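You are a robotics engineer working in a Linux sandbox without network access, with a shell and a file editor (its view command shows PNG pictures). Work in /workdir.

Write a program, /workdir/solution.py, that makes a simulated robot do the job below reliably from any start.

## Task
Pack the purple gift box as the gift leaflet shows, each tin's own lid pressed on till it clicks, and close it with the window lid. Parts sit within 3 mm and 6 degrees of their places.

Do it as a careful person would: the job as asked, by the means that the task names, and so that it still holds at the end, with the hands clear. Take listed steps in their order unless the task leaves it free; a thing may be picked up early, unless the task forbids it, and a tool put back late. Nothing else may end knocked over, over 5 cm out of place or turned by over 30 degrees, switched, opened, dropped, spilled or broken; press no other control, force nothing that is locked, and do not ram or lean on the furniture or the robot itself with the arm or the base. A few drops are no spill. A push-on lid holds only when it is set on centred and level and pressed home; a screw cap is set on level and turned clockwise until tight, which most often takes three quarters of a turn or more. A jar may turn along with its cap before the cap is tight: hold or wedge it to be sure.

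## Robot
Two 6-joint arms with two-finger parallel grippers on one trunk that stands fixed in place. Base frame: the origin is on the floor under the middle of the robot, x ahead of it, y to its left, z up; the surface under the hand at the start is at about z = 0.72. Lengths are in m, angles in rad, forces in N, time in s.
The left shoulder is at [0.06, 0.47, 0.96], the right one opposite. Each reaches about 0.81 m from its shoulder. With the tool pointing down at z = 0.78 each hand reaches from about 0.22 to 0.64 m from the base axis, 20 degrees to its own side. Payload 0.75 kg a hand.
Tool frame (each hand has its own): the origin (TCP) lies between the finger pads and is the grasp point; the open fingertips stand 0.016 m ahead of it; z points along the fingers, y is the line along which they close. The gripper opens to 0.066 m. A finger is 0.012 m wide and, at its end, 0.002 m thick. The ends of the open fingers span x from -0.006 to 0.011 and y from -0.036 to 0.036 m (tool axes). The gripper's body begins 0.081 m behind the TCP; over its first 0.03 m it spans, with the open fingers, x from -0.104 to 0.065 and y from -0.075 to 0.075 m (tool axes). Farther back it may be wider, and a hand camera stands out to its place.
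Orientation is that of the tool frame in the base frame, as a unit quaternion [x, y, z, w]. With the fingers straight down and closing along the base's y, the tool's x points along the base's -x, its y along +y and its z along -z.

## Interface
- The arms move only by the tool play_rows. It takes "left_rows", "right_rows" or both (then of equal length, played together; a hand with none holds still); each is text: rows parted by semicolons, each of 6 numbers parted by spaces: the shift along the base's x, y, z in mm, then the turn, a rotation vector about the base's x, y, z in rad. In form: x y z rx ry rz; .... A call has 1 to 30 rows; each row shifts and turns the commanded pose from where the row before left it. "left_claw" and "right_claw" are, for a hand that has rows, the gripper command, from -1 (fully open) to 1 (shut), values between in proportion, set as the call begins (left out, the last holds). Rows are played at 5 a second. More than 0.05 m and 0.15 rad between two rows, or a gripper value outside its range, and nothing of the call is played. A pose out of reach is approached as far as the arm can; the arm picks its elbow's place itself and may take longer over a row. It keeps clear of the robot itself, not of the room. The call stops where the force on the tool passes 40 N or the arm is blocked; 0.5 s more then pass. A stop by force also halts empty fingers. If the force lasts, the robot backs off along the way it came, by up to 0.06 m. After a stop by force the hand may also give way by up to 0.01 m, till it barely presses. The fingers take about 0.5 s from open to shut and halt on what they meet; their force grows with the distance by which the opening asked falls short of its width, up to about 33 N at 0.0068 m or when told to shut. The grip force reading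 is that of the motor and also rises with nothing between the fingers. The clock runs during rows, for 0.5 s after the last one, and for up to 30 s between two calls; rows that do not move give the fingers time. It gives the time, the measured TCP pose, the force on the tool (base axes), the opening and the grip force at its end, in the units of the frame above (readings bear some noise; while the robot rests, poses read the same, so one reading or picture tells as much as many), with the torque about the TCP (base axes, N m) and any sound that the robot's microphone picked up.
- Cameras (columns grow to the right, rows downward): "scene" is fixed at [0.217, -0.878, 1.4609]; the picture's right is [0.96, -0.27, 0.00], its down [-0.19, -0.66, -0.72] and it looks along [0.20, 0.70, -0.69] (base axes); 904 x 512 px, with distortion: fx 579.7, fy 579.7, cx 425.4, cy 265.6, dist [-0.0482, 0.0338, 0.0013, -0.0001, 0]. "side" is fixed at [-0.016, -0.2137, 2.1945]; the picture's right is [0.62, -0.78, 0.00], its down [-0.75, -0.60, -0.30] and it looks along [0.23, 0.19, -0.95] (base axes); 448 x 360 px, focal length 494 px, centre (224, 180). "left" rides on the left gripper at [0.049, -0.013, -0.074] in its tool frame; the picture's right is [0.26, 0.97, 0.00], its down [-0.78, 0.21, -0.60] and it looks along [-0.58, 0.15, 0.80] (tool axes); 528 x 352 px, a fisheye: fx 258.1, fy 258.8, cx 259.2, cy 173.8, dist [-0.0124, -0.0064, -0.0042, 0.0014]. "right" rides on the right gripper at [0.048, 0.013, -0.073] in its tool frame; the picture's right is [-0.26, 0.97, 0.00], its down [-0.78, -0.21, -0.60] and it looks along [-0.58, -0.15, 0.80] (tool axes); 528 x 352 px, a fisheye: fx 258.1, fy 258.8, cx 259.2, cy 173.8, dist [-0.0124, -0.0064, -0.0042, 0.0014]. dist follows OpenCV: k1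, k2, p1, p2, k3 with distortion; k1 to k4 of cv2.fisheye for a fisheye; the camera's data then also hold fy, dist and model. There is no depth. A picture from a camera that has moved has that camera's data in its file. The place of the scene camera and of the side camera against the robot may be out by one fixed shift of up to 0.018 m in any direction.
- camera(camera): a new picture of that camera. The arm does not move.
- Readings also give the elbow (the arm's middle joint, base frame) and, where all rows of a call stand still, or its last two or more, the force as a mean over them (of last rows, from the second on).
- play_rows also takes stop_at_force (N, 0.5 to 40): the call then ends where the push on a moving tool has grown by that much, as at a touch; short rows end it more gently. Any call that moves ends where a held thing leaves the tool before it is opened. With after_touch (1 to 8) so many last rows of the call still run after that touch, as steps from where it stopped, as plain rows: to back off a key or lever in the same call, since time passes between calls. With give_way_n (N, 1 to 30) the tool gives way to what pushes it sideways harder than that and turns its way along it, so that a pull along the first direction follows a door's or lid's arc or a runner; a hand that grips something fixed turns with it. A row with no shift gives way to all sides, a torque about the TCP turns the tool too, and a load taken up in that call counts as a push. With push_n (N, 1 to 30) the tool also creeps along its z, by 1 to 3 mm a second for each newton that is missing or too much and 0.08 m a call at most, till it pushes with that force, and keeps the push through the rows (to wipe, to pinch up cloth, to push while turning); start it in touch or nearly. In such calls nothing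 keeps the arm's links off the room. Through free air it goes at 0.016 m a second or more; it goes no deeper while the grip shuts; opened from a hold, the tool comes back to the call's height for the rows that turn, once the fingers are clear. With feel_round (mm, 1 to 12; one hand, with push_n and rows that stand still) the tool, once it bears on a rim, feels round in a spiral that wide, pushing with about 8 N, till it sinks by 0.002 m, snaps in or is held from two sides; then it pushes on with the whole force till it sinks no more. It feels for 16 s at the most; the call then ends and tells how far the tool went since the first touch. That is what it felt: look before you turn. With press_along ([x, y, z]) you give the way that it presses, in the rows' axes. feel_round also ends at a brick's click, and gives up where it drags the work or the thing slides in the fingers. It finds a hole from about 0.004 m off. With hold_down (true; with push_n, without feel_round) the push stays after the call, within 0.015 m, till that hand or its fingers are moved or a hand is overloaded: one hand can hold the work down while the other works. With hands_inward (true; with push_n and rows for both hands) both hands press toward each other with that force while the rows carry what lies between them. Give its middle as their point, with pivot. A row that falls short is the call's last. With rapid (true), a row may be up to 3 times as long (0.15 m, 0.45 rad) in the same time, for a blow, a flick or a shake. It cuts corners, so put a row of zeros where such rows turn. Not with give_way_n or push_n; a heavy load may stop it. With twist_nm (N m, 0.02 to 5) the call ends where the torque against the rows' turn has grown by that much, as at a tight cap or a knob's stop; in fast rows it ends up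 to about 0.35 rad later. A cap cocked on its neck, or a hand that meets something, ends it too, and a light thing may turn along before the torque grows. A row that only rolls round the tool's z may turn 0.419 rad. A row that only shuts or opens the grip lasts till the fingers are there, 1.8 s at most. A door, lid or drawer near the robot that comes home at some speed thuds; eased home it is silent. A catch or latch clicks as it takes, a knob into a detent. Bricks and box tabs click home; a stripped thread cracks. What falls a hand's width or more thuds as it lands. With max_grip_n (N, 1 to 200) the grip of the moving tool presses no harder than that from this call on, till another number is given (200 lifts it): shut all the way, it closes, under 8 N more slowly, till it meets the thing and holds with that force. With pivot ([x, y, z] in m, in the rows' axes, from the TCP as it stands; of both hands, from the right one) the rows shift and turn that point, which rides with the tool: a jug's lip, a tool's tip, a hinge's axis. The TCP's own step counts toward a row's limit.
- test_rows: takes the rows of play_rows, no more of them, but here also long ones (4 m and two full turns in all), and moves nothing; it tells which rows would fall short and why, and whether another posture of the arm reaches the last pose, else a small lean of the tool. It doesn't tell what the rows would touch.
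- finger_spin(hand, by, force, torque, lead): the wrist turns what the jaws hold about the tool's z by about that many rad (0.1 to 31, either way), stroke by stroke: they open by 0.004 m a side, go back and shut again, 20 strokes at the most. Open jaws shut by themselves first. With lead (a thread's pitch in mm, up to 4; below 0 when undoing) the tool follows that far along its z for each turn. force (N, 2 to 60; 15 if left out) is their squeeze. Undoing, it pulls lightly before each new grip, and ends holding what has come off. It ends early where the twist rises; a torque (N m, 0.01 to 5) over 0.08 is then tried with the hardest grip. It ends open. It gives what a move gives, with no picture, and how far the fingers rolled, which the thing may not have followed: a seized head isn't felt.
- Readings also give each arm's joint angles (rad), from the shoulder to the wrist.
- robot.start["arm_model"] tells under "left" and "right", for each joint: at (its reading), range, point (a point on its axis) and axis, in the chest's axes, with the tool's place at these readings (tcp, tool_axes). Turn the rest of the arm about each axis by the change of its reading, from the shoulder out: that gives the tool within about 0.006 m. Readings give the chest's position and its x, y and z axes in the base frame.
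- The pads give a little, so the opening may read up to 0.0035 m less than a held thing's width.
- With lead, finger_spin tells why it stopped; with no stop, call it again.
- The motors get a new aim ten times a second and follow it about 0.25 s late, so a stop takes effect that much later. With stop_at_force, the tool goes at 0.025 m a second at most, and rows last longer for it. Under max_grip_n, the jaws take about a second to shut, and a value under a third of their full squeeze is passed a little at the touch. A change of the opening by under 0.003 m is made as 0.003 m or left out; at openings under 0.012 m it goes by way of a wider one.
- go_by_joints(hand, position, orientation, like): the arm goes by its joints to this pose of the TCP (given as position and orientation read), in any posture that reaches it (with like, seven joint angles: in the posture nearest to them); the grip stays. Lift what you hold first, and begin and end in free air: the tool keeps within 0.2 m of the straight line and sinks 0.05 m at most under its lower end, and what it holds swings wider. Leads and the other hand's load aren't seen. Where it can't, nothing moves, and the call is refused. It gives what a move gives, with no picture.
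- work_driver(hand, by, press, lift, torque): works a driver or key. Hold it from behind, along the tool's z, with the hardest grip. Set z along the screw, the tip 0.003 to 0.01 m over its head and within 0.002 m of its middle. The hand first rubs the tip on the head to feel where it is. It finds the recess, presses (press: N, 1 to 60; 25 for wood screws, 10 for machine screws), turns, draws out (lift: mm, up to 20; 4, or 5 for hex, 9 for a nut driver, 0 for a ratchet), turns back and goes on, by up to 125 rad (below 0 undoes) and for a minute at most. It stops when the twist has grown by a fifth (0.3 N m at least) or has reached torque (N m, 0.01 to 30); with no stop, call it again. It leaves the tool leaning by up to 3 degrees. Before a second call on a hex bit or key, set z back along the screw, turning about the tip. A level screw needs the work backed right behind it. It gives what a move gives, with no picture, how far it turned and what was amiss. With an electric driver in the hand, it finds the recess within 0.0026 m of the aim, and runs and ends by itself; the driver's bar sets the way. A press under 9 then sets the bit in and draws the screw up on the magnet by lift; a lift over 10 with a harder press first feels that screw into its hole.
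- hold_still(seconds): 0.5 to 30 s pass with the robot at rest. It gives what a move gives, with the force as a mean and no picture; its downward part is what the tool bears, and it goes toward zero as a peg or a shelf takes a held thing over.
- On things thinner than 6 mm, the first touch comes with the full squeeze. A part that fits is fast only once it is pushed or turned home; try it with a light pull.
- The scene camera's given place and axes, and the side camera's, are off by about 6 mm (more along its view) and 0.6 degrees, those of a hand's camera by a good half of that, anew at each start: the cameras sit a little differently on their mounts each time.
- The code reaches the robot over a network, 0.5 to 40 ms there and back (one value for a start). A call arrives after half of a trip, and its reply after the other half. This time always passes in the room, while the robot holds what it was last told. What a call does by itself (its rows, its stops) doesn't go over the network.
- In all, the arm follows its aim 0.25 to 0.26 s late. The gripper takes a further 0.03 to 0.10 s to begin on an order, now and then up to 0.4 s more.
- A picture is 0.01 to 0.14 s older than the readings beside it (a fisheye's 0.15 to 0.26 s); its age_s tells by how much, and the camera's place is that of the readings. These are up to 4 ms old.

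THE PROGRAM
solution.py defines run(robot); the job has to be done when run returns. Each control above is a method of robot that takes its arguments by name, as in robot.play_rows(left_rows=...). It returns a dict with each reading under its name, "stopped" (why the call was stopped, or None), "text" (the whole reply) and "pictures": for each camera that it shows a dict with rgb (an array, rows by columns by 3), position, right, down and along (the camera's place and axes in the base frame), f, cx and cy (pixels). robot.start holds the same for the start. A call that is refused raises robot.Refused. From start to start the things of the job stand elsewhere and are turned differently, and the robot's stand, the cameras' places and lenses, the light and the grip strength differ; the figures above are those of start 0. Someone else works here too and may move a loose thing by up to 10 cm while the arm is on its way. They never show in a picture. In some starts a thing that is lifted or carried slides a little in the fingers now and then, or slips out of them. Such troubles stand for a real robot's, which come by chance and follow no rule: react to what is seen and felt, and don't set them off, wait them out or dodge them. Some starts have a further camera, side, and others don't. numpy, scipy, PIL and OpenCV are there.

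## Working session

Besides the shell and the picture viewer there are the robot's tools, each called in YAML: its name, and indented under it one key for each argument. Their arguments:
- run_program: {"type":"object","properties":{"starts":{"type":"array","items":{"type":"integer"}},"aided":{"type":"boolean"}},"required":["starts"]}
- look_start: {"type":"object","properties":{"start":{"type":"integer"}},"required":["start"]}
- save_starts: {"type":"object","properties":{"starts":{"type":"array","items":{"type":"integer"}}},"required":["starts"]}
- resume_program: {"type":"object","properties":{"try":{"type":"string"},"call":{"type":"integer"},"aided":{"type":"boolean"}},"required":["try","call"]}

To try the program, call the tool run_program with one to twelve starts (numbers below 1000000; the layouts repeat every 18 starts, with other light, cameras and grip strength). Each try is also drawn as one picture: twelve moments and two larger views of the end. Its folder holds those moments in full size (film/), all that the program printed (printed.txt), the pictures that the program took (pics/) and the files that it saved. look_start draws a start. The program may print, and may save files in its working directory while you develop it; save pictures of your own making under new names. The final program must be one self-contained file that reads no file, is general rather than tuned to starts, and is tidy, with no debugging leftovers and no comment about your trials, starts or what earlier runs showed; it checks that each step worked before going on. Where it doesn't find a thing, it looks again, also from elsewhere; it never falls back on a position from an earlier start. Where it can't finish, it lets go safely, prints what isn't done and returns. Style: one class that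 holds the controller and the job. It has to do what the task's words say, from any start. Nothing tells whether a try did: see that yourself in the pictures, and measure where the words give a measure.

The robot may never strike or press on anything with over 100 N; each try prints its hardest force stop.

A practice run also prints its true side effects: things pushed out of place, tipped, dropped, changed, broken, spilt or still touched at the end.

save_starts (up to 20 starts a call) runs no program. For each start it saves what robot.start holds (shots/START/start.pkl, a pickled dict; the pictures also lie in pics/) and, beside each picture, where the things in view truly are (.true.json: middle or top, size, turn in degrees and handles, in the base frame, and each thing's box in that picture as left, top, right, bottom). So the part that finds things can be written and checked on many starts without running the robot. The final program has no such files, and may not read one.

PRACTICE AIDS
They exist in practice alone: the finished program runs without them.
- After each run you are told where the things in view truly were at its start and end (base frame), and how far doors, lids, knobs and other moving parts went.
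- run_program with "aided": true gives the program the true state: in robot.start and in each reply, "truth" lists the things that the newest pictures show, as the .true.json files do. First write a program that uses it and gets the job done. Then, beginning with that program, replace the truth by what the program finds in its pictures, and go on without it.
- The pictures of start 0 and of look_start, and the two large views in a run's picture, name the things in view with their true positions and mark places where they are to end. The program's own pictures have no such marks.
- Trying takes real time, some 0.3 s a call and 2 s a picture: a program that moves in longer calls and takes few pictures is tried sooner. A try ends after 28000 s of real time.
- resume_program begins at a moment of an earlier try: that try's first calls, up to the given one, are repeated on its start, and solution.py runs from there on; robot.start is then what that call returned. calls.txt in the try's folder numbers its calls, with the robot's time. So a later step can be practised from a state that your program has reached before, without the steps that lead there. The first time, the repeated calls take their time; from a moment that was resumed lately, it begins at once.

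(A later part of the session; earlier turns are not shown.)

View /workdir/tmp/a.png

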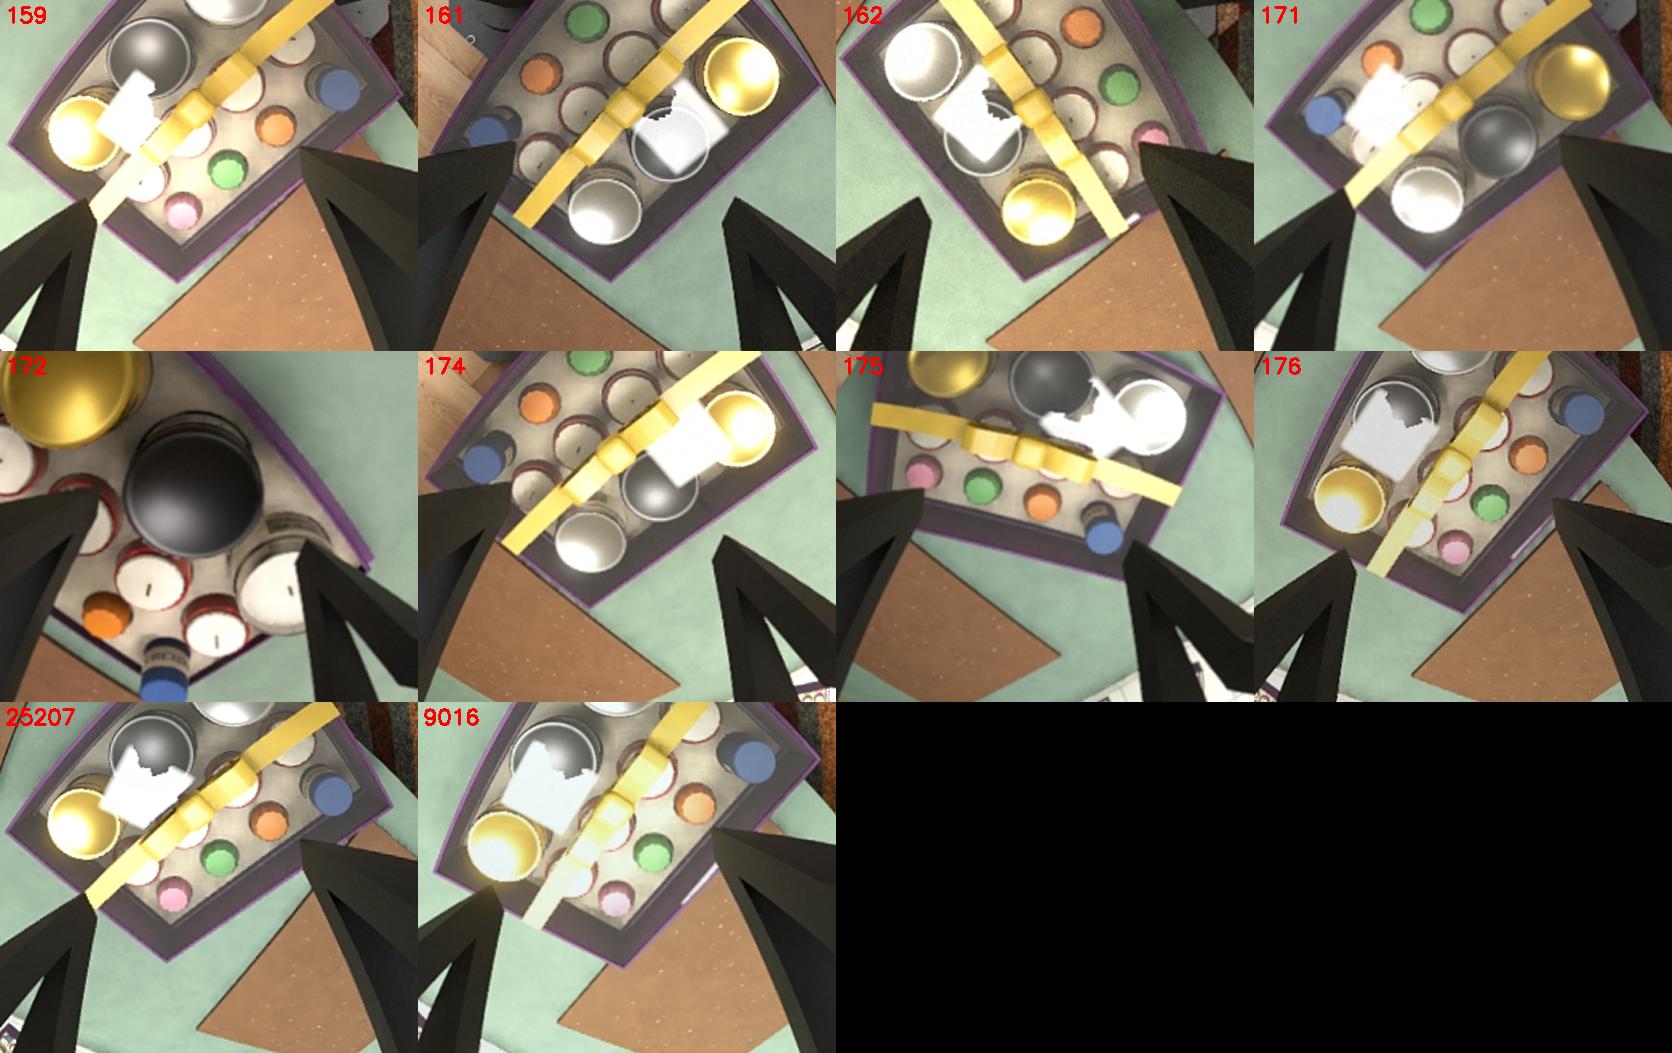

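View /workdir/runs/031_start172/film.png

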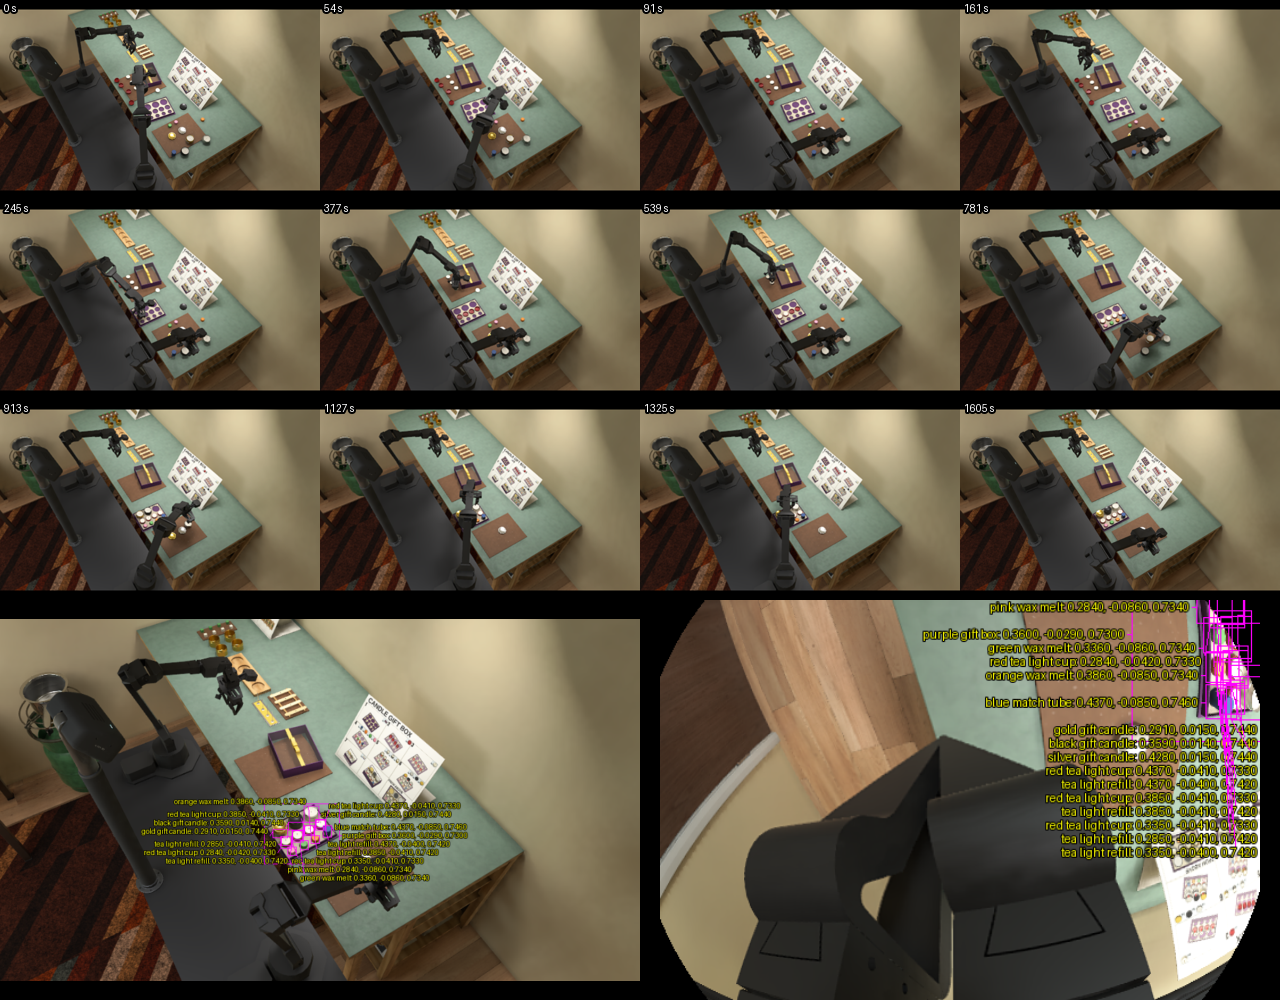

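```bash
cd /workdir && cat src/g_handle.py src/i_job.py
```

```text
    # ---------------------------------------------------------------- handling the parts

    @staticmethod
    def lose(part, spot):
        """Forgets a part's pose, so that it is looked for about the spot."""
        part.update(pose=None, seat=None, last=np.array([*spot[:2], TABLE + 0.02]), astray=True)

    def approach(self, hand, part, yaw, lean):
        """Goes over a part and measures it from close by; True if the planned grasp still suits it."""
        shape, planned = part["shape"], part["pose"]
        self.use(hand)
        self.grip(hand, self.gape(shape), rows=1)
        for _ in range(2):
            self.travel(hand, self.short_of(shape, part["pose"], self.grasp_pose(shape, part["pose"], yaw, lean), 0.02))
            pose, score = self.measure_part(self.look(hand), part)
            self.note("seen", difference(pose, part["pose"]) * 1000, "foot %.1f tilt %.2f score %.2f" % (
                (pose[2, 3] - TABLE) * 1000, tilt_of(pose), score))
            self.mark(shape, pose)
            if score < 0.28:
                self.lose(part, part["pose"][:3, 3])
                raise RuntimeError("the %s isn't where it was" % part["name"])
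            shift, part["pose"] = np.linalg.norm((pose - part["pose"])[:2, 3]), pose
            grasp = self.grasp_pose(shape, pose, yaw, lean)
            if self.slack(hand, grasp) < -0.003 or np.linalg.norm((pose - planned)[:2, 2]) > 0.12:
                return False
            if shift < 0.006:
                break
        cost = self.hindrance(hand, grasp, self.hull(self.gape(shape)), self.obstacles(self.stack(part)))
        return shift < 0.006 and (cost < 0.8 or np.linalg.norm((pose - planned)[:2, 3]) < 0.006)

    def take(self, hand, part, yaw, lean):
        """Grips a part and lifts it."""
        shape, pose = part["shape"], part["pose"]
        grasp = self.grasp_pose(shape, pose, yaw, lean)
        part["tried"].append(yaw)
        self.move(hand, self.short_of(shape, pose, grasp, 0.004), 0.01)
        self.move(hand, grasp, 0.005, learn=False)
        self.note("at grasp", difference(self.tool(hand), grasp) * 1000, self.reading[hand + "_force"])
        width = self.grip(hand, 0, shape.grip, 6)
        self.note("width %.1f" % (width * 1000))
        if not -0.005 < width - 2 * shape.radius < 0.003:
            self.lose(part, pose[:3, 3])
            raise RuntimeError("the fingers missed the %s" % part["name"])
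        held = inverse(self.tool(hand)) @ pose
        held = frame(turn(np.cross(held[:3, 2], held[:3, 2] * [1, 0, 1])) @ held[:3, :3], held[:3, 3] * [1, 0, 1])
        self.load = dict(part=part, held=held)
        self.check_load(hand, GRIPPED)
        self.move(hand, lifted(self.tool(hand), 0.02))

    def check_load(self, hand, stage=CARRIED):
        """Measures how the part sits in the fingers, if its top faces the camera; gives the picture."""
        shape, view = self.load["part"]["shape"], self.look(hand)
        if view["opening"] < 2 * shape.radius - 0.008:
            raise RuntimeError("the %s has slipped out" % self.load["part"]["name"])
        if apply(inverse(self.load["held"]), view["mount"][:3, 3])[2] > shape.height + 0.008:
            held = self.measure_held(view, self.load.get("view"), shape, self.load["held"], stage)
            self.note("  held", difference(held, self.load["held"]) * 1000)
            self.mark(shape, view["tool"] @ held)
            self.load.update(held=held, view=view)
        return view

    def bring(self, hand, target, height):
        """Carries the held part to a height over a target; gives the part's pose at the target."""
        part, held = self.load["part"], self.load["held"]
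        cost, pose = self.plan_release(hand, part, held, target)
        self.note("release %.2f" % cost)
        if cost > 2.5:
            raise RuntimeError("the %s can't be brought to its place in this grasp" % part["name"])
        self.travel(hand, lifted(pose @ inverse(held), height))
        return pose

    def let_go(self, hand, pose):
        """Opens the fingers a little and draws them back till they are above all that is near."""
        part, self.load = self.load["part"], None
        part.update(pose=pose, astray=False)
        self.grip(hand, 2 * part["shape"].radius + 0.005, rows=4)
        tool = self.tool(hand)
        height = self.skyline(hand, tool, tool) + TIP + 0.025 - tool[2, 3]
        self.move(hand, self.drawn_in(hand, frame(tool[:3, :3], tool[:3, 3] + height * tool[:3, 2] / tool[2, 2])))

    def set_down(self, hand, spot):
        """Puts the held part on a free spot; if it is let go aslant, it will have to be looked for."""
        part, pose = self.load["part"], self.bring(hand, spot, 0.018)
        self.check_load(hand)
        self.move(hand, lifted(pose @ inverse(self.load["held"]), 0.005), 0.005)
        self.sink(hand, 0.015)
        self.let_go(hand, spot)
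        if tilt_of(spot) > 0.01:
            self.lose(part, middle_of(part["shape"], spot))

    def hover(self, hand, seat, height):
        """Holds the part over its seat and measures both it and the box; gives the pose that the part is to have."""
        tallest = max([part["seat"][2, 3] + part["shape"].height for part in self.packed()], default=0)
        level = max(height, tallest + 0.006 - seat[2, 3])
        for _ in range(5):
            pose = self.bring(hand, self.box @ seat, level)
            view = self.check_load(hand)
            box = self.refit_box(view)
            if box is None:
                self.revisit_box(hand)
                continue
            target = frame(pose[:3, :3], (box @ seat)[:3, 3])
            change, level = difference(lifted(target @ inverse(self.load["held"]), height), view["tool"]), height
            if np.linalg.norm(change[:2]) < 0.008 and change[2] > -0.012 and np.linalg.norm(change[3:]) < 0.1:
                return target
        raise RuntimeError("the %s can't be held steady over its place" % self.load["part"]["name"])

    def insert(self, hand):
        """Lowers the held part into its seat, lets go once it is past the rim, and makes sure that it sits."""
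        part = self.load["part"]
        shape, aside = part["shape"], np.zeros(6)
        seat, rim = self.seat_for(part)
        entry = 0.005 if shape is LID else 0.0025
        for attempt in range(3):
            if attempt:
                self.move(hand, lifted(self.tool(hand), 0.015), 0.005)
            target = self.hover(hand, seat, rim + 0.022)
            goal = nudged(target @ inverse(self.load["held"]), aside)
            self.move(hand, lifted(goal, rim + 0.011), 0.004)
            self.move(hand, lifted(goal, rim + 0.003), 0.003, learn=False)
            self.note("  -1", difference(self.tool(hand), lifted(goal, rim)) * 1000, self.reading[hand + "_force"])
            self.sink(hand, rim + 0.008, lifted(goal, rim - entry - 0.001), shape is LID)
            self.check_load(hand, LOWERED)
            pose = self.tool(hand) @ self.load["held"]
            tilt = tilt_of(pose)
            depth = rim - (pose - target)[2, 3] - shape.radius * max(0, tilt - 0.03)
            self.note("  depth %.1f" % (depth * 1000), (pose - target)[:3, 3] * 1000, "%.2f" % tilt)
            if depth > entry:
                break
            if tilt > 0.2 or (attempt == 2 and shape is LID):
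                raise RuntimeError("the %s has caught on the rim" % part["name"])
            if tilt > 0.05:
                aside[:2] += (-0.0012 if shape is LID else 0.0012) * pose[:2, 2] / np.sin(tilt)
        self.let_go(hand, self.box @ seat)
        self.check_seat(hand, part)

    def check_seat(self, hand, part):
        """Looks at the part just let go from two sides."""
        sights = []
        for roll in (0.0, -1.3 * np.sign(self.joints(hand)[5])):
            if roll:
                self.follow(hand, [self.joints(hand) + roll * np.eye(6)[5]], rest=SETTLE, **{hand + "_claw": -1.0})
            view = self.look(hand)
            box = self.refit_box(view)
            sights.append((view, self.box if box is None else box))
        if not self.judge_seat(sights, part, 0.06):
            raise RuntimeError("the %s doesn't sit in its place" % part["name"])

    def judge_seat(self, sights, part, tolerance):
        """Counts a part as packed if the pictures show it level and all the way down; else notes how it lies."""
        seat, rim = self.seat_for(part)
        misfit, pose = self.measure_seated(sights, part, seat, rim)
        self.mark(part["shape"], self.box @ pose)
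        self.note("SEAT", part["name"], "%.2f" % misfit, "%.2f" % self.detail[0], self.really(part, seat))
        if misfit > tolerance:
            part.update(pose=self.box @ pose, seat=None)
            return False
        part["seat"] = seat @ flat(*np.clip((pose - seat)[:2, 3] / 2, -0.0005, 0.0005), 0)
        self.move_box(self.box)
        return True

    def look_into_box(self, spot, distance):
        """Pictures of a spot in the box (box frame) from three sides, each with the box's pose in it."""
        hand = self.nearest_hand(apply(self.box, spot))
        self.use(hand)
        self.grip(hand, OPEN, rows=1)
        sights = []
        for swing in (-1.6, 0.0, 1.6):
            self.travel(hand, self.viewpoint(hand, apply(self.box, spot), distance, swing, (-0.25, -0.1, 0.05, 0.2)))
            view = self.look(hand)
            sights.append((view, self.refit_box(view)))
        sights = [sight for sight in sights if sight[1] is not None]
        if len(sights) < 2:
            raise RuntimeError("the box isn't where it was")
        return sights

    def sits(self, part):
        """Whether a closer look shows the part in its place."""
        return self.judge_seat(self.look_into_box(self.seat_for(part)[0][:3, 3], 0.17), part, 0.08)

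    def press(self, part):
        """Presses a lid home with the shut fingers, till it clicks."""
        top = apply(part["pose"], LID.height * UP)
        obstacles, hull, options = self.obstacles(self.stack(part)), self.hull(0), []
        for hand in HANDS:
            for lean in LEANS:
                axes = attitude(self.bearing(hand, top), lean)
                tool = frame(axes, top - TIP * axes[:, 2] + 0.006 * np.sin(abs(lean)) * UP)
                cost = self.hindrance(hand, tool, hull, obstacles) + abs(lean) + 0.3 * (hand != self.working)
                options.append((cost, len(options), hand, tool))
        cost, _, hand, tool = min(options)
        if cost > 2.5:
            raise RuntimeError("the %s is out of reach" % part["name"])
        self.use(hand)
        self.grip(hand, OPEN, rows=1)
        self.travel(hand, lifted(tool, 0.03))
        if self.refit_box(self.look(hand)) is None:
            raise RuntimeError("the box isn't where it was")
        self.grip(hand, 0)
        clicks = self.clicks
        tool = nudged(tool, np.r_[apply(part["pose"], LID.height * UP) - top, 0, 0, 0])
        self.move(hand, lifted(tool, 0.007), 0.005)
        lead = self.aim[hand] - self.joints(hand)
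        aim, force = self.tool(hand), np.zeros(3)
        while self.clicks == clicks and np.linalg.norm(force) < 35 and aim[2, 3] > tool[2, 3] - 0.05:
            drift = difference(self.tool(hand), tool)
            if force[2] > 18 and drift[2] > 0.0065:
                break
            aim = nudged(aim, np.r_[-0.4 * drift[:2], -np.clip((37 - force[2]) / 5000, 0.001, 0.003), 0, 0, 0])
            self.play(hand, [self.joints_for(hand, aim) + lead])
            force = np.array(self.reading[hand + "_force"])
            self.note("   press %.1f" % ((tool[2, 3] - aim[2, 3]) * 1000), difference(self.tool(hand), tool)[:3] * 1000, force)
        self.move(hand, lifted(tool, 0.04), 0.01)
        part["pressed"] = self.clicks > clicks
        if not part["pressed"]:
            part["seat"] = None
            raise RuntimeError("the %s didn't click" % part["name"])

    def station_box(self):
        """Slides the box by its wall to where the arms can do the next steps well."""
        for _ in range(2):
            goal = self.plan_station()
            if goal is None:
                return
            cost, hand, pinch = self.plan_pinch(goal)
            if cost > 2:
                return
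            self.use(hand)
            self.grip(hand, 0.016, rows=1)
            self.travel(hand, lifted(self.box @ pinch, 0.04))
            box = self.refit_box(self.look(hand))
            if box is None:
                raise RuntimeError("the box isn't where it was")
            self.move(hand, lifted(box @ pinch, 0.012), 0.01)
            self.move(hand, box @ pinch, 0.004, learn=False)
            self.note("pinch at", difference(self.tool(hand), box @ pinch) * 1000, self.reading[hand + "_force"])
            self.grip(hand, 0, 25, 6)
            self.note("pinched", self.reading[hand + "_opening"])
            pinch, step = inverse(self.box) @ self.tool(hand), difference(goal, self.box)
            way = [lifted(nudged(self.box, step * share) @ pinch, 0.0015) for share in np.linspace(0.1, 1, 10)]
            self.follow(hand, [self.joints_for(hand, pose) for pose in way], 0.01, 1, learn=False)
            self.move_box(self.tool(hand) @ inverse(pinch))
            self.grip(hand, 0.016, rows=4)
            self.rise(hand, TABLE + 0.09)
            self.grip(hand, OPEN, rows=1)
            self.revisit_box(hand)
            self.note("dragged", difference(self.box, goal) * 1000)
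    # ---------------------------------------------------------------- the job

    def survey(self):
        """Calibrates both arms on the box, and finds the parts, the window lid and the free ground."""
        self.ground = None
        for part in self.parts:
            part["pose"] = None
        for hand in HANDS:
            self.rebase(hand, self.home(hand))
            self.look(hand)
        views = []
        for hand in HANDS[::-1]:
            self.use(hand)
            if self.box is None:
                self.find_box(hand)
            else:
                self.revisit_box(hand)
            self.calibrate(hand)
            views += self.scan(hand)
        for view in views:
            view["tool"], view["pose"] = self.camera_pose(view)
        self.search_cover(views)
        if self.cover is None:
            raise RuntimeError("the window lid is not to be seen")
        self.map_ground(views)
        self.locate(views)
        for hand in HANDS:
            if self.missing():
                views += self.scan(hand)
                self.locate(views)
        for part in self.missing():
            raise RuntimeError("the %s is not to be seen" % part["name"])
        self.sort_metals(views)

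    def get_ready(self):
        """Surveys the table, and again after sliding the box nearer if it lay too far off to calibrate an arm on."""
        self.survey()
        if not all(self.is_calibrated(hand) for hand in HANDS):
            self.station_box()
            self.survey()

    def pack(self, part):
        """Brings one part to its place, by way of a free spot where one grasp won't do."""
        if part["seat"] is None and not part["astray"]:
            alike = [other for other in self.parts
                     if other["name"] == part["name"] and other["seat"] is None and not other["astray"]]
            target = self.box @ self.seat_for(part)[0]
            nearest = min(alike, key=lambda other: np.linalg.norm((other["pose"] - target)[:2, 3]))
            part["pose"], nearest["pose"] = nearest["pose"], part["pose"]
        looks = 0
        while part["seat"] is None:
            looks += 1
            if looks > 14:
                raise RuntimeError("the %s can't be brought to the box" % part["name"])
            if part["pose"] is None:
                self.trace(part)
                continue
            self.review_station(part)
            toppled = tilt_of(part["pose"]) > TOPPLED
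            hand, yaw, lean, spot = self.plan_righting(part) if toppled else self.plan_part(part)
            if self.approach(hand, part, yaw, lean) or looks % 3 == 0:
                self.take(hand, part, yaw, lean)
                if toppled:
                    self.set_down(hand, self.plan_rest(hand))
                elif spot is None:
                    self.insert(hand)
                else:
                    self.set_down(hand, spot)
        if part["shape"] is LID and not part["pressed"]:
            self.press(part)

    def review_station(self, part):
        """Thinks about the box's place again when the cups are done with or the box has been moved."""
        stage = part["shape"] in (CUP, REFILL)
        last_stage, last_pose = self.station or (None, self.box)
        if stage != last_stage or np.linalg.norm((self.box - last_pose)[:2, 3]) > 0.025:
            self.station_box()
            self.station = (stage, self.box)

    def inspect(self):
        """Looks over the packed box; gives the parts that don't sit in their places."""
        sights = self.look_into_box(np.zeros(3), 0.24)
        for part in {part["pocket"]: part for part in self.packed()}.values():
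            misfit = self.measure_seated(sights, part, *self.seat_for(part))[0]
            self.note("INSPECT", part["name"], "%.2f" % misfit, "%.2f" % self.detail[0], self.detail[1:])
            if misfit > 0.1:
                self.sits(part)
        return [part for part in self.parts if part["seat"] is None]

    def free_hand(self):
        """Gets the working hand clear of everything, and empty."""
        hand = self.working
        part, tool = self.load and self.load["part"], self.tool(hand)
        if self.load and self.reading[hand + "_opening"] < (2 * part["shape"].radius - 0.008 if part else RIBBON):
            if part:
                self.lose(part, tool[:3, 3])
            else:
                self.cover = flat(*tool[:2, 3], self.cover[2, 3], yaw_of(tool @ self.load["held"]))
            self.load = None
        if not self.load:
            self.grip(hand, self.reading[hand + "_opening"] + 0.008)
        self.rise(hand, self.skyline(hand, tool, tool) + self.hang(tool) + 0.03)
        self.rebase(hand)
        if self.holds_cover():
            self.put_cover_back(hand)
        elif self.load:
            self.set_down(hand, self.plan_rest(hand))
        self.grip(hand, OPEN, rows=1)

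    def persist(self, step, *arguments):
        """Does a step; after a mishap, frees the hand, finds the box again and tries anew."""
        for attempt in range(ATTEMPTS):
            try:
                if attempt and self.working:
                    self.free_hand()
                    if self.ground is not None and not self.box_is_covered():
                        self.revisit_box(self.nearest_hand(self.box[:3, 3]))
                return step(*arguments)
            except self.mishaps as mishap:
                self.note("MISHAP", mishap)
                print("Mishap:", mishap)
                last = str(mishap)
        raise RuntimeError(last)

    def stand_down(self):
        """Puts down what is still held and parks the arms."""
        for _ in range(3):
            try:
                if self.load:
                    self.free_hand()
                return self.use(None)
            except self.mishaps as mishap:
                print("Mishap:", mishap)

    def work(self):
        try:
            self.persist(self.get_ready)
            todo = self.parts
            for _ in range(3):
                for part in todo:
                    self.persist(self.pack, part)
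                todo = todo and self.persist(self.inspect)
            if todo:
                raise RuntimeError("not all parts sit in their places")
            self.persist(self.close)
            print("The box is packed and closed.")
        except RuntimeError as mishap:
            left = [part["name"] for part in self.parts
                    if part["seat"] is None or (part["shape"] is LID and not part["pressed"])]
            print("Stopped: %s. Not done: %s." % (mishap, ", ".join(left + ["window lid"])))
        self.stand_down()
```

```bash
cd /workdir && head -c 1500 runs/031_start172/calls.txt; echo; grep -n -i "click\|stopp\|thud" runs/031_start172/calls.txt | cut -c1-260 | head -40; cat tmp/sheetp.py; ls runs/031_start172/pics/*.png | wc -l; ls runs/031_start172/pics/*.png | tail -130 | xargs -n1 basename | tr '\n' ' '
```

```text
1 1.3 s go_by_joints
2 1.3 s camera
3 3.9 s go_by_joints
4 3.9 s camera
5 4.0 s camera
6 10.5 s play_rows
7 10.5 s camera
8 10.6 s camera
9 16.1 s play_rows
10 16.1 s camera
11 21.5 s play_rows
12 21.5 s camera
13 26.2 s play_rows
14 26.2 s camera
15 30.8 s play_rows
16 30.8 s camera
17 36.6 s play_rows
18 36.6 s camera
19 41.2 s play_rows
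20 41.2 s camera
21 45.5 s play_rows
22 45.5 s camera
23 48.5 s play_rows
24 48.5 s camera
25 54.0 s play_rows
26 54.0 s camera
27 59.4 s play_rows
28 59.4 s camera
29 61.8 s play_rows
30 61.8 s camera
31 64.1 s play_rows
32 64.1 s camera
33 67.0 s play_rows
34 67.1 s camera
35 70.0 s play_rows
36 70.0 s camera
37 72.6 s play_rows
38 72.6 s camera
39 75.1 s play_rows
40 75.1 s camera
41 77.5 s play_rows
42 77.5 s camera
43 80.4 s play_rows
44 80.4 s camera
45 83.2 s play_rows
46 83.2 s camera
47 85.7 s play_rows
48 85.7 s camera
49 88.5 s play_rows
50 88.5 s camera
51 91.0 s play_rows
52 96.8 s play_rows
53 96.8 s camera
54 96.9 s camera
55 102.3 s play_rows
56 102.3 s camera
57 107.4 s play_rows
58 107.4 s camera
59 112.8 s play_rows
60 112.8 s camera
61 116.7 s play_rows
62 116.7 s camera
63 119.7 s play_rows
64 119.7 s camera
65 123.3 s play_rows
66 123.4 s camera
67 128.8 s play_rows
68 128.8 s camera
69 134.2 s play_rows
70 134.2 s camera
71 140.1 s play_rows
72 140.1 s camera
73 146.8 s play_rows
74 150.5 s play_rows
75 150.5 s camera
76 152.8 s play_rows
77 152.8 s camera
78 155.2 s play_rows
79 155.2 s camera
80 158.1 s play_rows
81
import sys,glob,cv2,numpy as np,os
d='/workdir/runs/'+sys.argv[1].replace('_','_start'); F=sorted(glob.glob(d+'/pics/*.png')); a,b=int(sys.argv[2]),int(sys.argv[3]); n=int(sys.argv[4]) if len(sys.argv)>4 else 6
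print(len(F)); ims=[]
for k in range(a,min(b,len(F))):
    im=cv2.imread(F[k]); im=cv2.resize(im,(1500//n,1000//n),interpolation=cv2.INTER_AREA); cv2.putText(im,'%d %s'%(k,os.path.basename(F[k])[:3]),(3,16),0,0.5,(0,0,255),2); ims.append(im)
while len(ims)%n: ims.append(0*ims[0])
cv2.imwrite('/workdir/tmp/a.png',np.vstack([np.hstack(ims[i:i+n]) for i in range(0,len(ims),n)]))
244
343_left.png 353_left.png 356_left.png 359_left.png 362_left.png 366_left.png 369_left.png 380_left.png 383_left.png 385_left.png 388_left.png 398_left.png 402_right.png 406_right.png 409_right.png 417_right.png 421_right.png 423_right.png 426_right.png 430_right.png 433_right.png 442_right.png 446_right.png 448_right.png 451_right.png 455_right.png 458_right.png 466_right.png 469_right.png 472_right.png 475_right.png 479_right.png 482_right.png 492_right.png 495_right.png 497_right.png 501_right.png 505_right.png 508_right.png 510_right.png 519_right.png 522_right.png 524_right.png 527_right.png 532_right.png 535_right.png 537_right.png 545_right.png 548_right.png 550_right.png 554_right.png 559_right.png 566_right.png 568_right.png 570_right.png 572_right.png 574_right.png 576_right.png 578_right.png 582_right.png 584_right.png 586_right.png 588_right.png 591_right.png 595_right.png 598_right.png 600_right.png 610_right.png 613_right.png 615_right.png 618_right.png 622_right.png 625_right.png 636_right.png 639_right.png 641_right.png 645_right.png 656_right.png 660_right.png 663_right.png 678_left.png 682_left.png 685_left.png 695_left.png 698_left.png 700_left.png 703_left.png 721_right.png 724_right.png 751_right.png 755_left.png 759_left.png 762_left.png 774_left.png 777_left.png 779_left.png 782_left.png 810_right.png 816_left.png 820_left.png 823_left.png 832_left.png 835_left.png 837_left.png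 845_right.png 848_right.png 851_right.png 855_right.png 859_right.png 868_right.png 871_right.png 873_right.png 876_right.png 901_right.png 904_right.png 908_right.png 911_right.png 922_right.png 925_right.png 927_right.png 930_right.png 958_right.png 963_left.png 965_left.png 969_left.png 973_left.png 983_left.png 986_left.png 988_left.png 991_left.png 
```

```bash
cd /workdir && python3 tmp/sheetp.py 031_172 186 216 6; sed -n 660,800p runs/031_start172/calls.txt | tr '\n' ';'
```

```text
244
660 1112.0 s play_rows;661 1112.7 s go_by_joints;662 1113.8 s play_rows;663 1115.3 s play_rows;664 1121.5 s play_rows;665 1127.0 s play_rows;666 1127.0 s camera;667 1128.8 s play_rows;668 1131.4 s play_rows;669 1131.4 s camera;670 1132.9 s play_rows;671 1134.8 s play_rows;672 1135.5 s play_rows;673 1136.3 s play_rows;674 1137.0 s play_rows;675 1137.7 s play_rows;676 1138.4 s play_rows;677 1139.1 s play_rows;678 1139.8 s play_rows;679 1140.5 s play_rows;680 1141.2 s play_rows;681 1141.9 s play_rows;682 1142.6 s play_rows;683 1143.3 s play_rows;684 1144.2 s play_rows;685 1144.9 s play_rows;686 1145.7 s play_rows;687 1146.4 s play_rows;688 1147.1 s play_rows;689 1147.8 s play_rows;690 1148.5 s play_rows;691 1151.2 s play_rows;692 1152.5 s play_rows;693 1153.2 s go_by_joints;694 1154.3 s play_rows;695 1157.0 s play_rows;696 1157.0 s camera;697 1163.1 s play_rows;698 1163.8 s play_rows;699 1170.3 s play_rows;700 1170.3 s camera;701 1171.5 s play_rows;702 1172.8 s play_rows;703 1174.9 s play_rows;704 1174.9 s camera;705 1176.6 s play_rows;706 1180.1 s play_rows;707 1180.1 s camera;708 1181.7 s play_rows;709 1183.2 s play_rows;710 1184.1 s play_rows;711 1185.0 s play_rows;712 1185.9 s play_rows;713 1189.6 s play_rows;714 1190.5 s play_rows;715 1191.4 s play_rows;716 1192.3 s play_rows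;717 1193.2 s play_rows;718 1193.2 s camera;719 1194.8 s play_rows;720 1196.5 s play_rows;721 1196.5 s camera;722 1200.5 s play_rows;723 1200.5 s camera;724 1201.3 s play_rows;725 1205.7 s play_rows;726 1205.7 s camera;727 1207.2 s play_rows;728 1209.9 s play_rows;729 1210.6 s play_rows;730 1211.3 s play_rows;731 1212.0 s play_rows;732 1212.8 s play_rows;733 1213.5 s play_rows;734 1214.2 s play_rows;735 1214.9 s play_rows;736 1215.6 s play_rows;737 1216.3 s play_rows;738 1217.0 s play_rows;739 1217.7 s play_rows;740 1218.4 s play_rows;741 1219.1 s play_rows;742 1219.9 s play_rows;743 1220.6 s play_rows;744 1221.3 s play_rows;745 1222.0 s play_rows;746 1222.8 s play_rows;747 1225.7 s play_rows;748 1227.0 s play_rows;749 1227.7 s go_by_joints;750 1228.8 s play_rows;751 1230.4 s play_rows;752 1236.3 s play_rows;753 1242.0 s play_rows;754 1242.0 s camera;755 1248.0 s play_rows;756 1248.8 s play_rows;757 1255.4 s play_rows;758 1258.1 s play_rows;759 1258.1 s camera;760 1259.3 s play_rows;761 1260.8 s play_rows;762 1262.9 s play_rows;763 1262.9 s camera;764 1264.4 s play_rows;765 1270.7 s play_rows;766 1270.7 s camera;767 1272.3 s play_rows;768 1273.6 s play_rows;769 1274.5 s play_rows;770 1275.4 s play_rows;771 1276.3 s play_rows;772 1277.2 s play_rows;773 1281.0 s play_rows;774 1281.8 s play_rows;775 1281.9 s camera;776 1283.4 s play_rows;777 1285.1 s play_rows;778 1285.1 s camera;779 1289.1 s play_rows;780 1289.1 s camera;781 1290.4 s play_rows;782 1291.3 s play_rows;783 1292.0 s go_by_joints;784 1292.7 s play_rows;785 1294.2 s play_rows;786 1300.0 s play_rows;787 1305.7 s play_rows;788 1305.7 s camera;789 1306.7 s play_rows;790 1311.8 s play_rows;791 1311.8 s camera;792 1312.8 s play_rows;793 1315.1 s play_rows;794 1315.1 s camera;795 1316.3 s play_rows;796 1317.7 s play_rows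;797 1319.6 s play_rows;798 1319.6 s camera;799 1321.2 s play_rows;800 1325.4 s play_rows;
```

View /workdir/tmp/a.png

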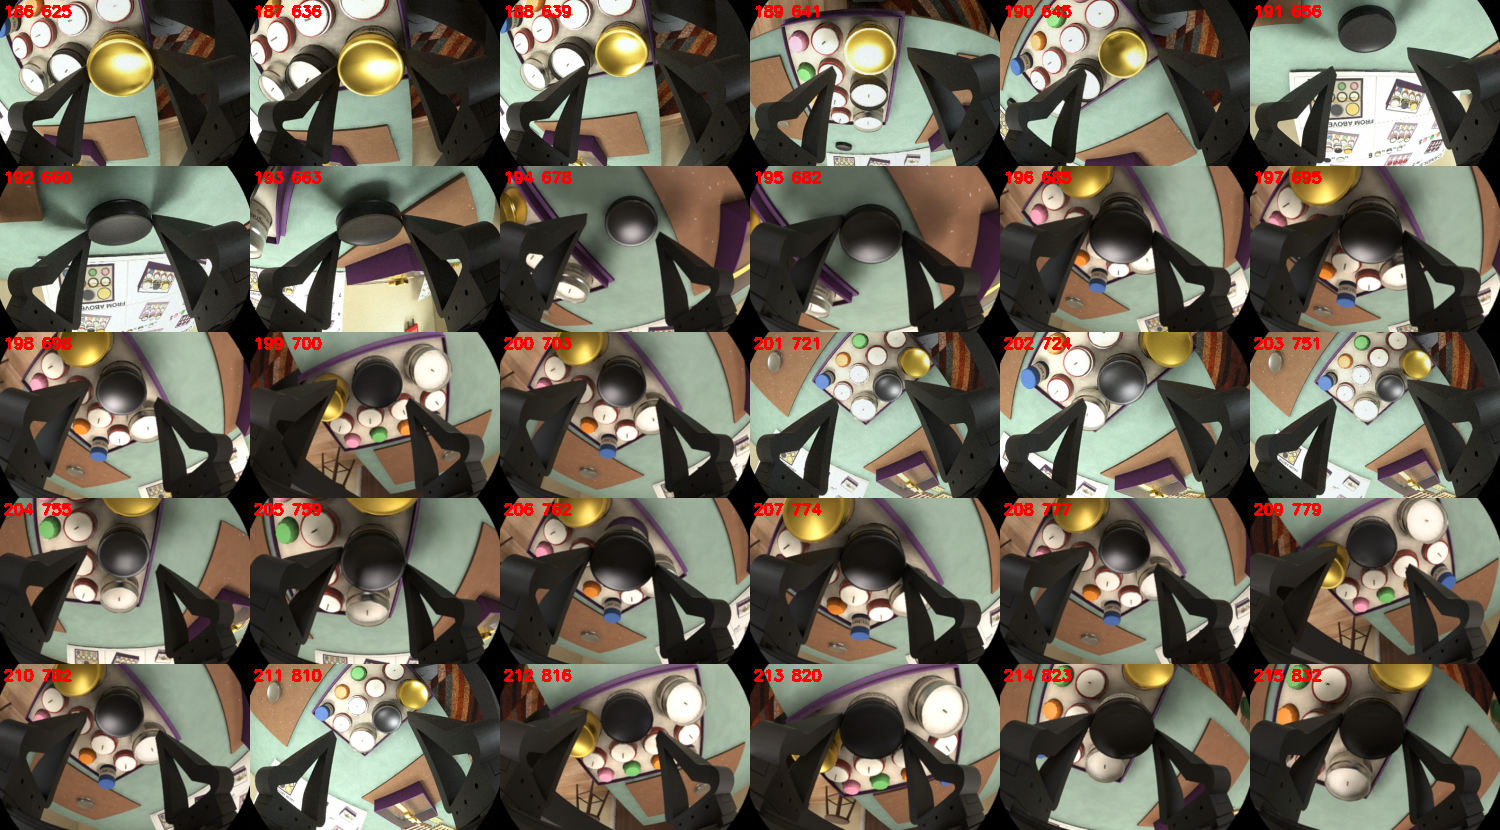

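```bash
cd /workdir && python3 -c "
import cv2,numpy as np
d='runs/031_start172/pics/'
ims=[cv2.imread(d+n+'.png') for n in ['685_left','762_left','823_left','859_right']]
ims=[cv2.resize(np.clip(255*(i/255.)**0.6,0,255).astype('uint8'),None,fx=1.5,fy=1.5) for i in ims]
cv2.imwrite('tmp/a.png',np.vstack([np.hstack(ims[:2]),np.hstack(ims[2:])]))"; cat src/b_arm.py
```

```text
    # ---------------------------------------------------------------- kinematics

    def read_links(self, hand):
        model = self.robot.start["arm_model"][hand]
        used = [0, 1, 3, 4, 5, 6]
        chest = np.array(self.robot.start["chest position"]).round(3)
        points = np.array(model["point"])[used] + chest
        tcp = np.array(model["tcp"]) + chest
        axes, at = np.array(model["axis"])[used], np.array(model["at"])[used]
        upper, fore, last = points[2] - points[1], points[4] - points[2], tcp - points[4]
        side = np.cross(UP, points[4] - points[1])
        signs = np.sign((axes * [UP, side, side, fore, side, last]).sum(1))
        lengths = np.linalg.norm([upper, fore, last], axis=1)
        out = np.cross(side, UP) / np.linalg.norm(side)
        self.links[hand] = dict(
            shoulder=points[1], lengths=lengths, signs=signs,
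            crook=np.arctan2(upper @ out, upper[2]) - at[1] * signs[1],
            limits=np.sort(np.array(model["range"])[used] * signs[:, None], axis=1))

    def forward(self, hand, q, at=None):
        """The tool's pose at the joint angles q, and the Jacobian of the TCP or of another point."""
        link = self.links[hand]
        waist = turn([0, 0, q[0]])
        fore = waist @ turn([0, q[1] + q[2], 0])
        rolled = fore @ turn([0, 0, q[3]])
        tool = rolled @ turn([0, q[4], 0]) @ turn([0, 0, q[5]])
        upper = q[1] + link["crook"]
        elbow = link["shoulder"] + link["lengths"][0] * (waist @ [np.sin(upper), 0, np.cos(upper)])
        wrist = elbow + link["lengths"][1] * fore[:, 2]
        tcp = wrist + link["lengths"][2] * tool[:, 2]
        axes = np.array([UP, waist[:, 1], waist[:, 1], fore[:, 2], rolled[:, 1], tool[:, 2]])
        origins = np.array([link["shoulder"], link["shoulder"], elbow, wrist, wrist, wrist])
        return frame(tool, tcp), np.r_[np.cross(axes, (tcp if at is None else at) - origins).T, axes.T]

    def solve(self, hand, pose):
        """Joint angles for a tool pose (elbow up), and how far the wrist is from the shoulder."""
        link = self.links[hand]
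        a, b, c = link["lengths"]
        wrist = pose[:3, 3] - c * pose[:3, 2] - link["shoulder"]
        span = np.linalg.norm(wrist)
        bend = np.arccos(np.clip((span ** 2 - a * a - b * b) / (2 * a * b), -1, 1))
        waist = np.arctan2(wrist[1], wrist[0])
        upper = np.arctan2(np.hypot(*wrist[:2]), wrist[2]) - np.arctan2(b * np.sin(bend), a + b * np.cos(bend))
        m = (turn([0, 0, waist]) @ turn([0, upper + bend, 0])).T @ pose[:3, :3]
        q = [waist, upper - link["crook"], bend + link["crook"], np.arctan2(m[1, 2], m[0, 2]),
             np.arccos(np.clip(m[2, 2], -1, 1)), np.arctan2(m[2, 1], -m[2, 0])]
        return np.array(q), span

    def joints_for(self, hand, pose):
        """The joint readings at which the tool truly has this pose."""
        return self.solve(hand, inverse(self.bases[hand]) @ pose)[0] - self.errors[hand][:6]

    def pose_at(self, hand, q):
        """The pose that the tool truly has at these joint readings."""
        return self.bases[hand] @ self.forward(hand, q + self.errors[hand][:6])[0]

    def slack(self, hand, pose):
        """Positive where the pose is well within reach: the least margin, in metres of stretch."""
        q, span = self.solve(hand, inverse(self.bases[hand]) @ pose)
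        q = q - self.errors[hand][:6]
        limits = self.links[hand]["limits"]
        spare = np.min(np.minimum(q - limits[:, 0], limits[:, 1] - q) - JOINT_MARGINS)
        spare = min(spare, (1.3 - abs(q[3])) / 4, q[4] - np.interp(q[1], (1.0, 1.15), (0.3, 0.14)))
        return min(self.links[hand]["lengths"][:2].sum() - 0.008 - span, span - 0.2, spare * 0.2)

    def read_tool(self, hand):
        axes = Rotation.from_quat(self.reading[hand + "_orientation"]).as_matrix()
        return frame(axes, self.reading[hand + "_position"])

    def joints(self, hand):
        """The joint angles that agree best with all that the arm reads."""
        q = np.array(self.reading[hand + "_joint angles"])[[0, 1, 3, 4, 5, 6]] * self.links[hand]["signs"]
        pose, jacobian = self.forward(hand, q)
        weights = np.array([0.00015] * 3 + [0.0012] * 3) ** -2
        information = jacobian.T @ (jacobian * weights[:, None]) + np.eye(6) / 0.0006 ** 2
        return q + np.linalg.solve(information, jacobian.T @ (weights * difference(self.read_tool(hand), pose)))

    def tool(self, hand):
        return self.pose_at(hand, self.joints(hand))

    # ---------------------------------------------------------------- motion

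    def band(self, hand, q):
        """Middle and half width of the lead that the command needs over the joints to move them."""
        load = -self.forward(hand, q)[1][2, 1] / 0.55
        half = FRICTION.copy()
        half[1] *= 0.25 + 0.75 * load
        return np.array([0, -0.024 * load, -0.006, 0, 0, 0]), half

    def adopt_command(self, hand):
        """Takes the arm's present pose as its commanded one, as after a stop."""
        self.command[hand] = self.read_tool(hand)
        self.aim[hand] = self.joints(hand)
        self.bias[hand] = np.zeros(6)
        self.heading[hand] = np.zeros(6)

    def rebase(self, hand, pose=None):
        """Goes to a pose by the joints, after which the commanded pose is known exactly."""
        pose = self.read_tool(hand) if pose is None else pose
        quaternion = Rotation.from_matrix(pose[:3, :3]).as_quat().tolist()
        self.reading = self.robot.go_by_joints(hand=hand, position=pose[:3, 3].tolist(), orientation=quaternion)
        self.adopt_command(hand)
        self.command[hand], self.aim[hand] = pose, self.solve(hand, pose)[0]

    def play(self, hand, aims, **options):
        """Plays one row for each set of commanded joint angles."""
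        for first in range(0, len(aims), 30):
            rows = []
            for aim in aims[first:first + 30]:
                pose = self.forward(hand, aim)[0]
                step = difference(pose, self.command[hand]) * [1000, 1000, 1000, 1, 1, 1]
                rows.append(" ".join("%.5f" % value for value in step))
                self.command[hand], self.aim[hand] = pose, aim
            self.reading = self.robot.play_rows(**{hand + "_rows": ";".join(rows)}, **options)
            self.clicks += "snap" in str(self.reading.get("heard"))
            if self.reading["stopped"] or "out of reach" in self.reading["text"]:
                self.adopt_command(hand)
                raise RuntimeError("the %s arm stopped: %s" % (hand, self.reading["stopped"] or "out of reach"))

    def spaced(self, hand, aims, stride):
        """The way through these joint aims, cut into rows of at most the given length."""
        rows, last = [], self.aim[hand]
        for aim in aims:
            jacobian = self.forward(hand, (last + aim) / 2)[1]
            step = jacobian @ (aim - last)
            count = max(np.linalg.norm(step[:3]) / stride, np.linalg.norm(step[3:]) / 0.125,
                        np.abs(aim - last).max() / 0.14, 1)
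            count = int(np.ceil(count))
            rows += [last + (aim - last) * (i + 1) / count for i in range(count)]
            last = aim
        return rows

    def follow(self, hand, path, stride=0.035, rest=0, learn=True, **options):
        """Moves through a list of joint readings, leading each joint by its friction."""
        last = self.joints(hand)
        heading, aims = self.heading[hand].copy(), []
        for q in path:
            moving = np.abs(q - last) > 0.0004
            heading[moving] = np.sign(q - last)[moving]
            middle, half = self.band(hand, q)
            aim = np.clip(q + middle + heading * half + self.bias[hand], *self.links[hand]["limits"].T)
            aim[2] = max(aim[2], self.links[hand]["crook"] + 0.17)
            aims.append(aim)
            last = q
        rows = self.spaced(hand, aims, stride)
        self.play(hand, rows + rows[-1:] * rest, **options)
        q = self.joints(hand)
        middle, half = self.band(hand, q)
        self.heading[hand] = heading
        if learn:
            self.bias[hand] = self.aim[hand] - q - middle - heading * half

    def line(self, hand, goal, start=None):
        """Joint readings along the straight way to a pose."""
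        start = self.tool(hand) if start is None else start
        step = difference(goal, start)
        count = int(np.ceil(max(np.linalg.norm(step[:3]) / 0.03, np.linalg.norm(step[3:]) / 0.12, 1)))
        return [self.joints_for(hand, nudged(start, step * (i + 1) / count)) for i in range(count)]

    def move(self, hand, goal, stride=0.015, learn=True):
        self.follow(hand, self.line(hand, goal), stride, 1, learn)

    def travel(self, hand, goal):
        """Rises over what is in the way, swings across with the load kept level, comes down and stops swaying."""
        here = self.tool(hand)
        height = self.skyline(hand, here, goal) + self.hang(here) + 0.02
        first, second = self.raised(hand, here, height), self.raised(hand, goal, height)
        a, b = self.joints_for(hand, first), self.joints_for(hand, second)
        count = int(np.ceil(max(np.abs(b - a).max() / 0.12, np.linalg.norm(first[:3, 3] - second[:3, 3]) / 0.03, 1)))
        path = self.line(hand, first) if first[2, 3] > here[2, 3] + 0.002 else []
        leans = [turn([0, 0, -jaw_yaw(pose)]) @ pose[:3, :3] for pose in (first, second)]
        for share in np.arange(1, count + 1) / count:
            pose = self.pose_at(hand, a + (b - a) * share)
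            if self.load:
                pose[:3, :3] = turn([0, 0, jaw_yaw(pose)]) @ turn(share * turn_of(leans[1] @ leans[0].T)) @ leans[0]
            pose[2, 3] = max(pose[2, 3], min(first[2, 3], second[2, 3]))
            path.append(self.joints_for(hand, self.drawn_in(hand, pose)))
        if second[2, 3] > goal[2, 3] + 0.002:
            path += self.line(hand, goal, second)
        self.follow(hand, path, rest=SETTLE)

    def hang(self, tool):
        """How far the fingers and what they hold reach below the TCP."""
        if not self.load:
            return TIP
        pose, part = tool @ self.load["held"], self.load["part"]
        if part is None:
            return tool[2, 3] - pose[2, 3] + COVER[2]
        return tool[2, 3] - middle_of(part["shape"], pose)[2] + half_height(part["shape"], pose) + 0.005

    def skyline(self, hand, start, goal):
        """The height of the tallest thing near the way between two poses."""
        if self.ground is None:
            return CRUISE - TIP
        a, b = self.solve(hand, start)[0], self.solve(hand, goal)[0]
        way = np.array([self.forward(hand, q)[0][:2, 3] for q in np.linspace(a, b, 12)])
        things = self.obstacles([self.load and self.load["part"]], scenery=False)
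        gaps = np.linalg.norm(things[:, None, :2] - way, axis=2).min(1) - things[:, 2]
        return things[gaps < (0.16 if self.holds_cover() else 0.07), 3].max(initial=TABLE + 0.015)

    def holds_cover(self):
        return bool(self.load) and self.load["part"] is None

    def home(self, hand):
        return frame(attitude(0, 0), self.links[hand]["shoulder"] + [0.27, 0, 0.02])

    def use(self, hand):
        """Parks the other arm so that this one has the table to itself."""
        if self.working not in (None, hand):
            self.rise(self.working, CRUISE + 0.04)
            self.travel(self.working, self.home(self.working))
        self.working = hand

    def rise(self, hand, height):
        if self.tool(hand)[2, 3] < height - 0.005:
            self.move(hand, self.raised(hand, self.tool(hand), height), 0.025)

    def distance(self, hand, points):
        """How far places are from the arm's shoulder, seen from above."""
        return np.linalg.norm(np.asarray(points)[..., :2] - self.links[hand]["shoulder"][:2], axis=-1)

    def nearest_hand(self, point):
        """The hand to look at a place with: the working one, unless it is too far off."""
        return min(HANDS, key=lambda hand: max(0.56, self.distance(hand, point)) - 0.01 * (hand == self.working))

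    def bearing(self, hand, point):
        x, y = point[:2] - self.links[hand]["shoulder"][:2]
        return np.arctan2(y, x)

    def raised(self, hand, pose, height):
        """The pose lifted to a height, and drawn in as far as the arm's reach calls for."""
        if pose[2, 3] >= height:
            return pose
        return self.drawn_in(hand, frame(pose[:3, :3], [*pose[:2, 3], height]))

    def drawn_in(self, hand, pose):
        link = self.links[hand]
        wrist = pose[:3, 3] - link["lengths"][2] * pose[:3, 2] - apply(self.bases[hand], link["shoulder"])
        limit = np.sqrt((link["lengths"][:2].sum() - 0.0075) ** 2 - wrist[2] ** 2)
        excess = max(0, 1 - limit / np.hypot(*wrist[:2]))
        return frame(pose[:3, :3], pose[:3, 3] - excess * wrist * [1, 1, 0])

    def sink(self, hand, depth, goal=None, seek=False):
        """Lowers the tool step by step till it bears on something; short of a goal, it first seeks a way past.
        With seek, it does so once near the goal even if nothing is felt."""
        start, free = self.tool(hand), self.reading[hand + "_force"][2]
        lead = self.aim[hand] - self.joints_for(hand, start)

        def bears(height):
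            lag = self.tool(hand)[2, 3] - height
            self.note("   sink %.1f: %.1f" % ((start[2, 3] - height) * 1000, (start[2, 3] - height - lag) * 1000),
                      "%.1f" % (self.reading[hand + "_force"][2] - free), goal is not None and difference(self.tool(hand), goal)[:3] * 1000)
            return lag > 0.0045 or (lag > 0.0015 and self.reading[hand + "_force"][2] > free + 2.5)

        for height in start[2, 3] - np.arange(0.0025, depth + 0.002, 0.0025):
            self.play(hand, [self.joints_for(hand, lifted(start, height - start[2, 3])) + lead] * 2)
            touches, short = bears(height), -1.0 if goal is None else self.tool(hand)[2, 3] - goal[2, 3]
            if (touches and short > 0) or (seek and short < 0.003):
                lead += self.wriggle(hand, goal)
                touches, seek = bears(height), False
            if touches:
                return

    def wriggle(self, hand, goal):
        """Rubs the load round the goal with the wrist, so that it slips off a rim; gives the change of aim."""
        wrist = np.zeros((6, 2))
        wrist[3:5] = np.linalg.inv(self.forward(hand, self.aim[hand])[1][:2, 3:5])
        centre = (goal - self.tool(hand))[:2, 3]
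        radii = np.r_[np.linspace(0.002, 0.004, 10), 0.004, 0.004, 0.003, 0.002, 0, 0]
        self.play(hand, list(self.aim[hand] + (centre + np.tile(ring(8), (2, 1))[:, :2] * radii[:, None]) @ wrist.T))
        self.note("   wriggled")
        return wrist @ centre

    def grip(self, hand, width, force=200, rows=3):
        """Opens or shuts the fingers; gives the opening that they come to."""
        claw = {hand + "_claw": float(np.clip(1 - 2 * width / OPEN, -1, 1))}
        self.play(hand, [self.aim[hand]] * rows, max_grip_n=force, **claw)
        return self.reading[hand + "_opening"]
```

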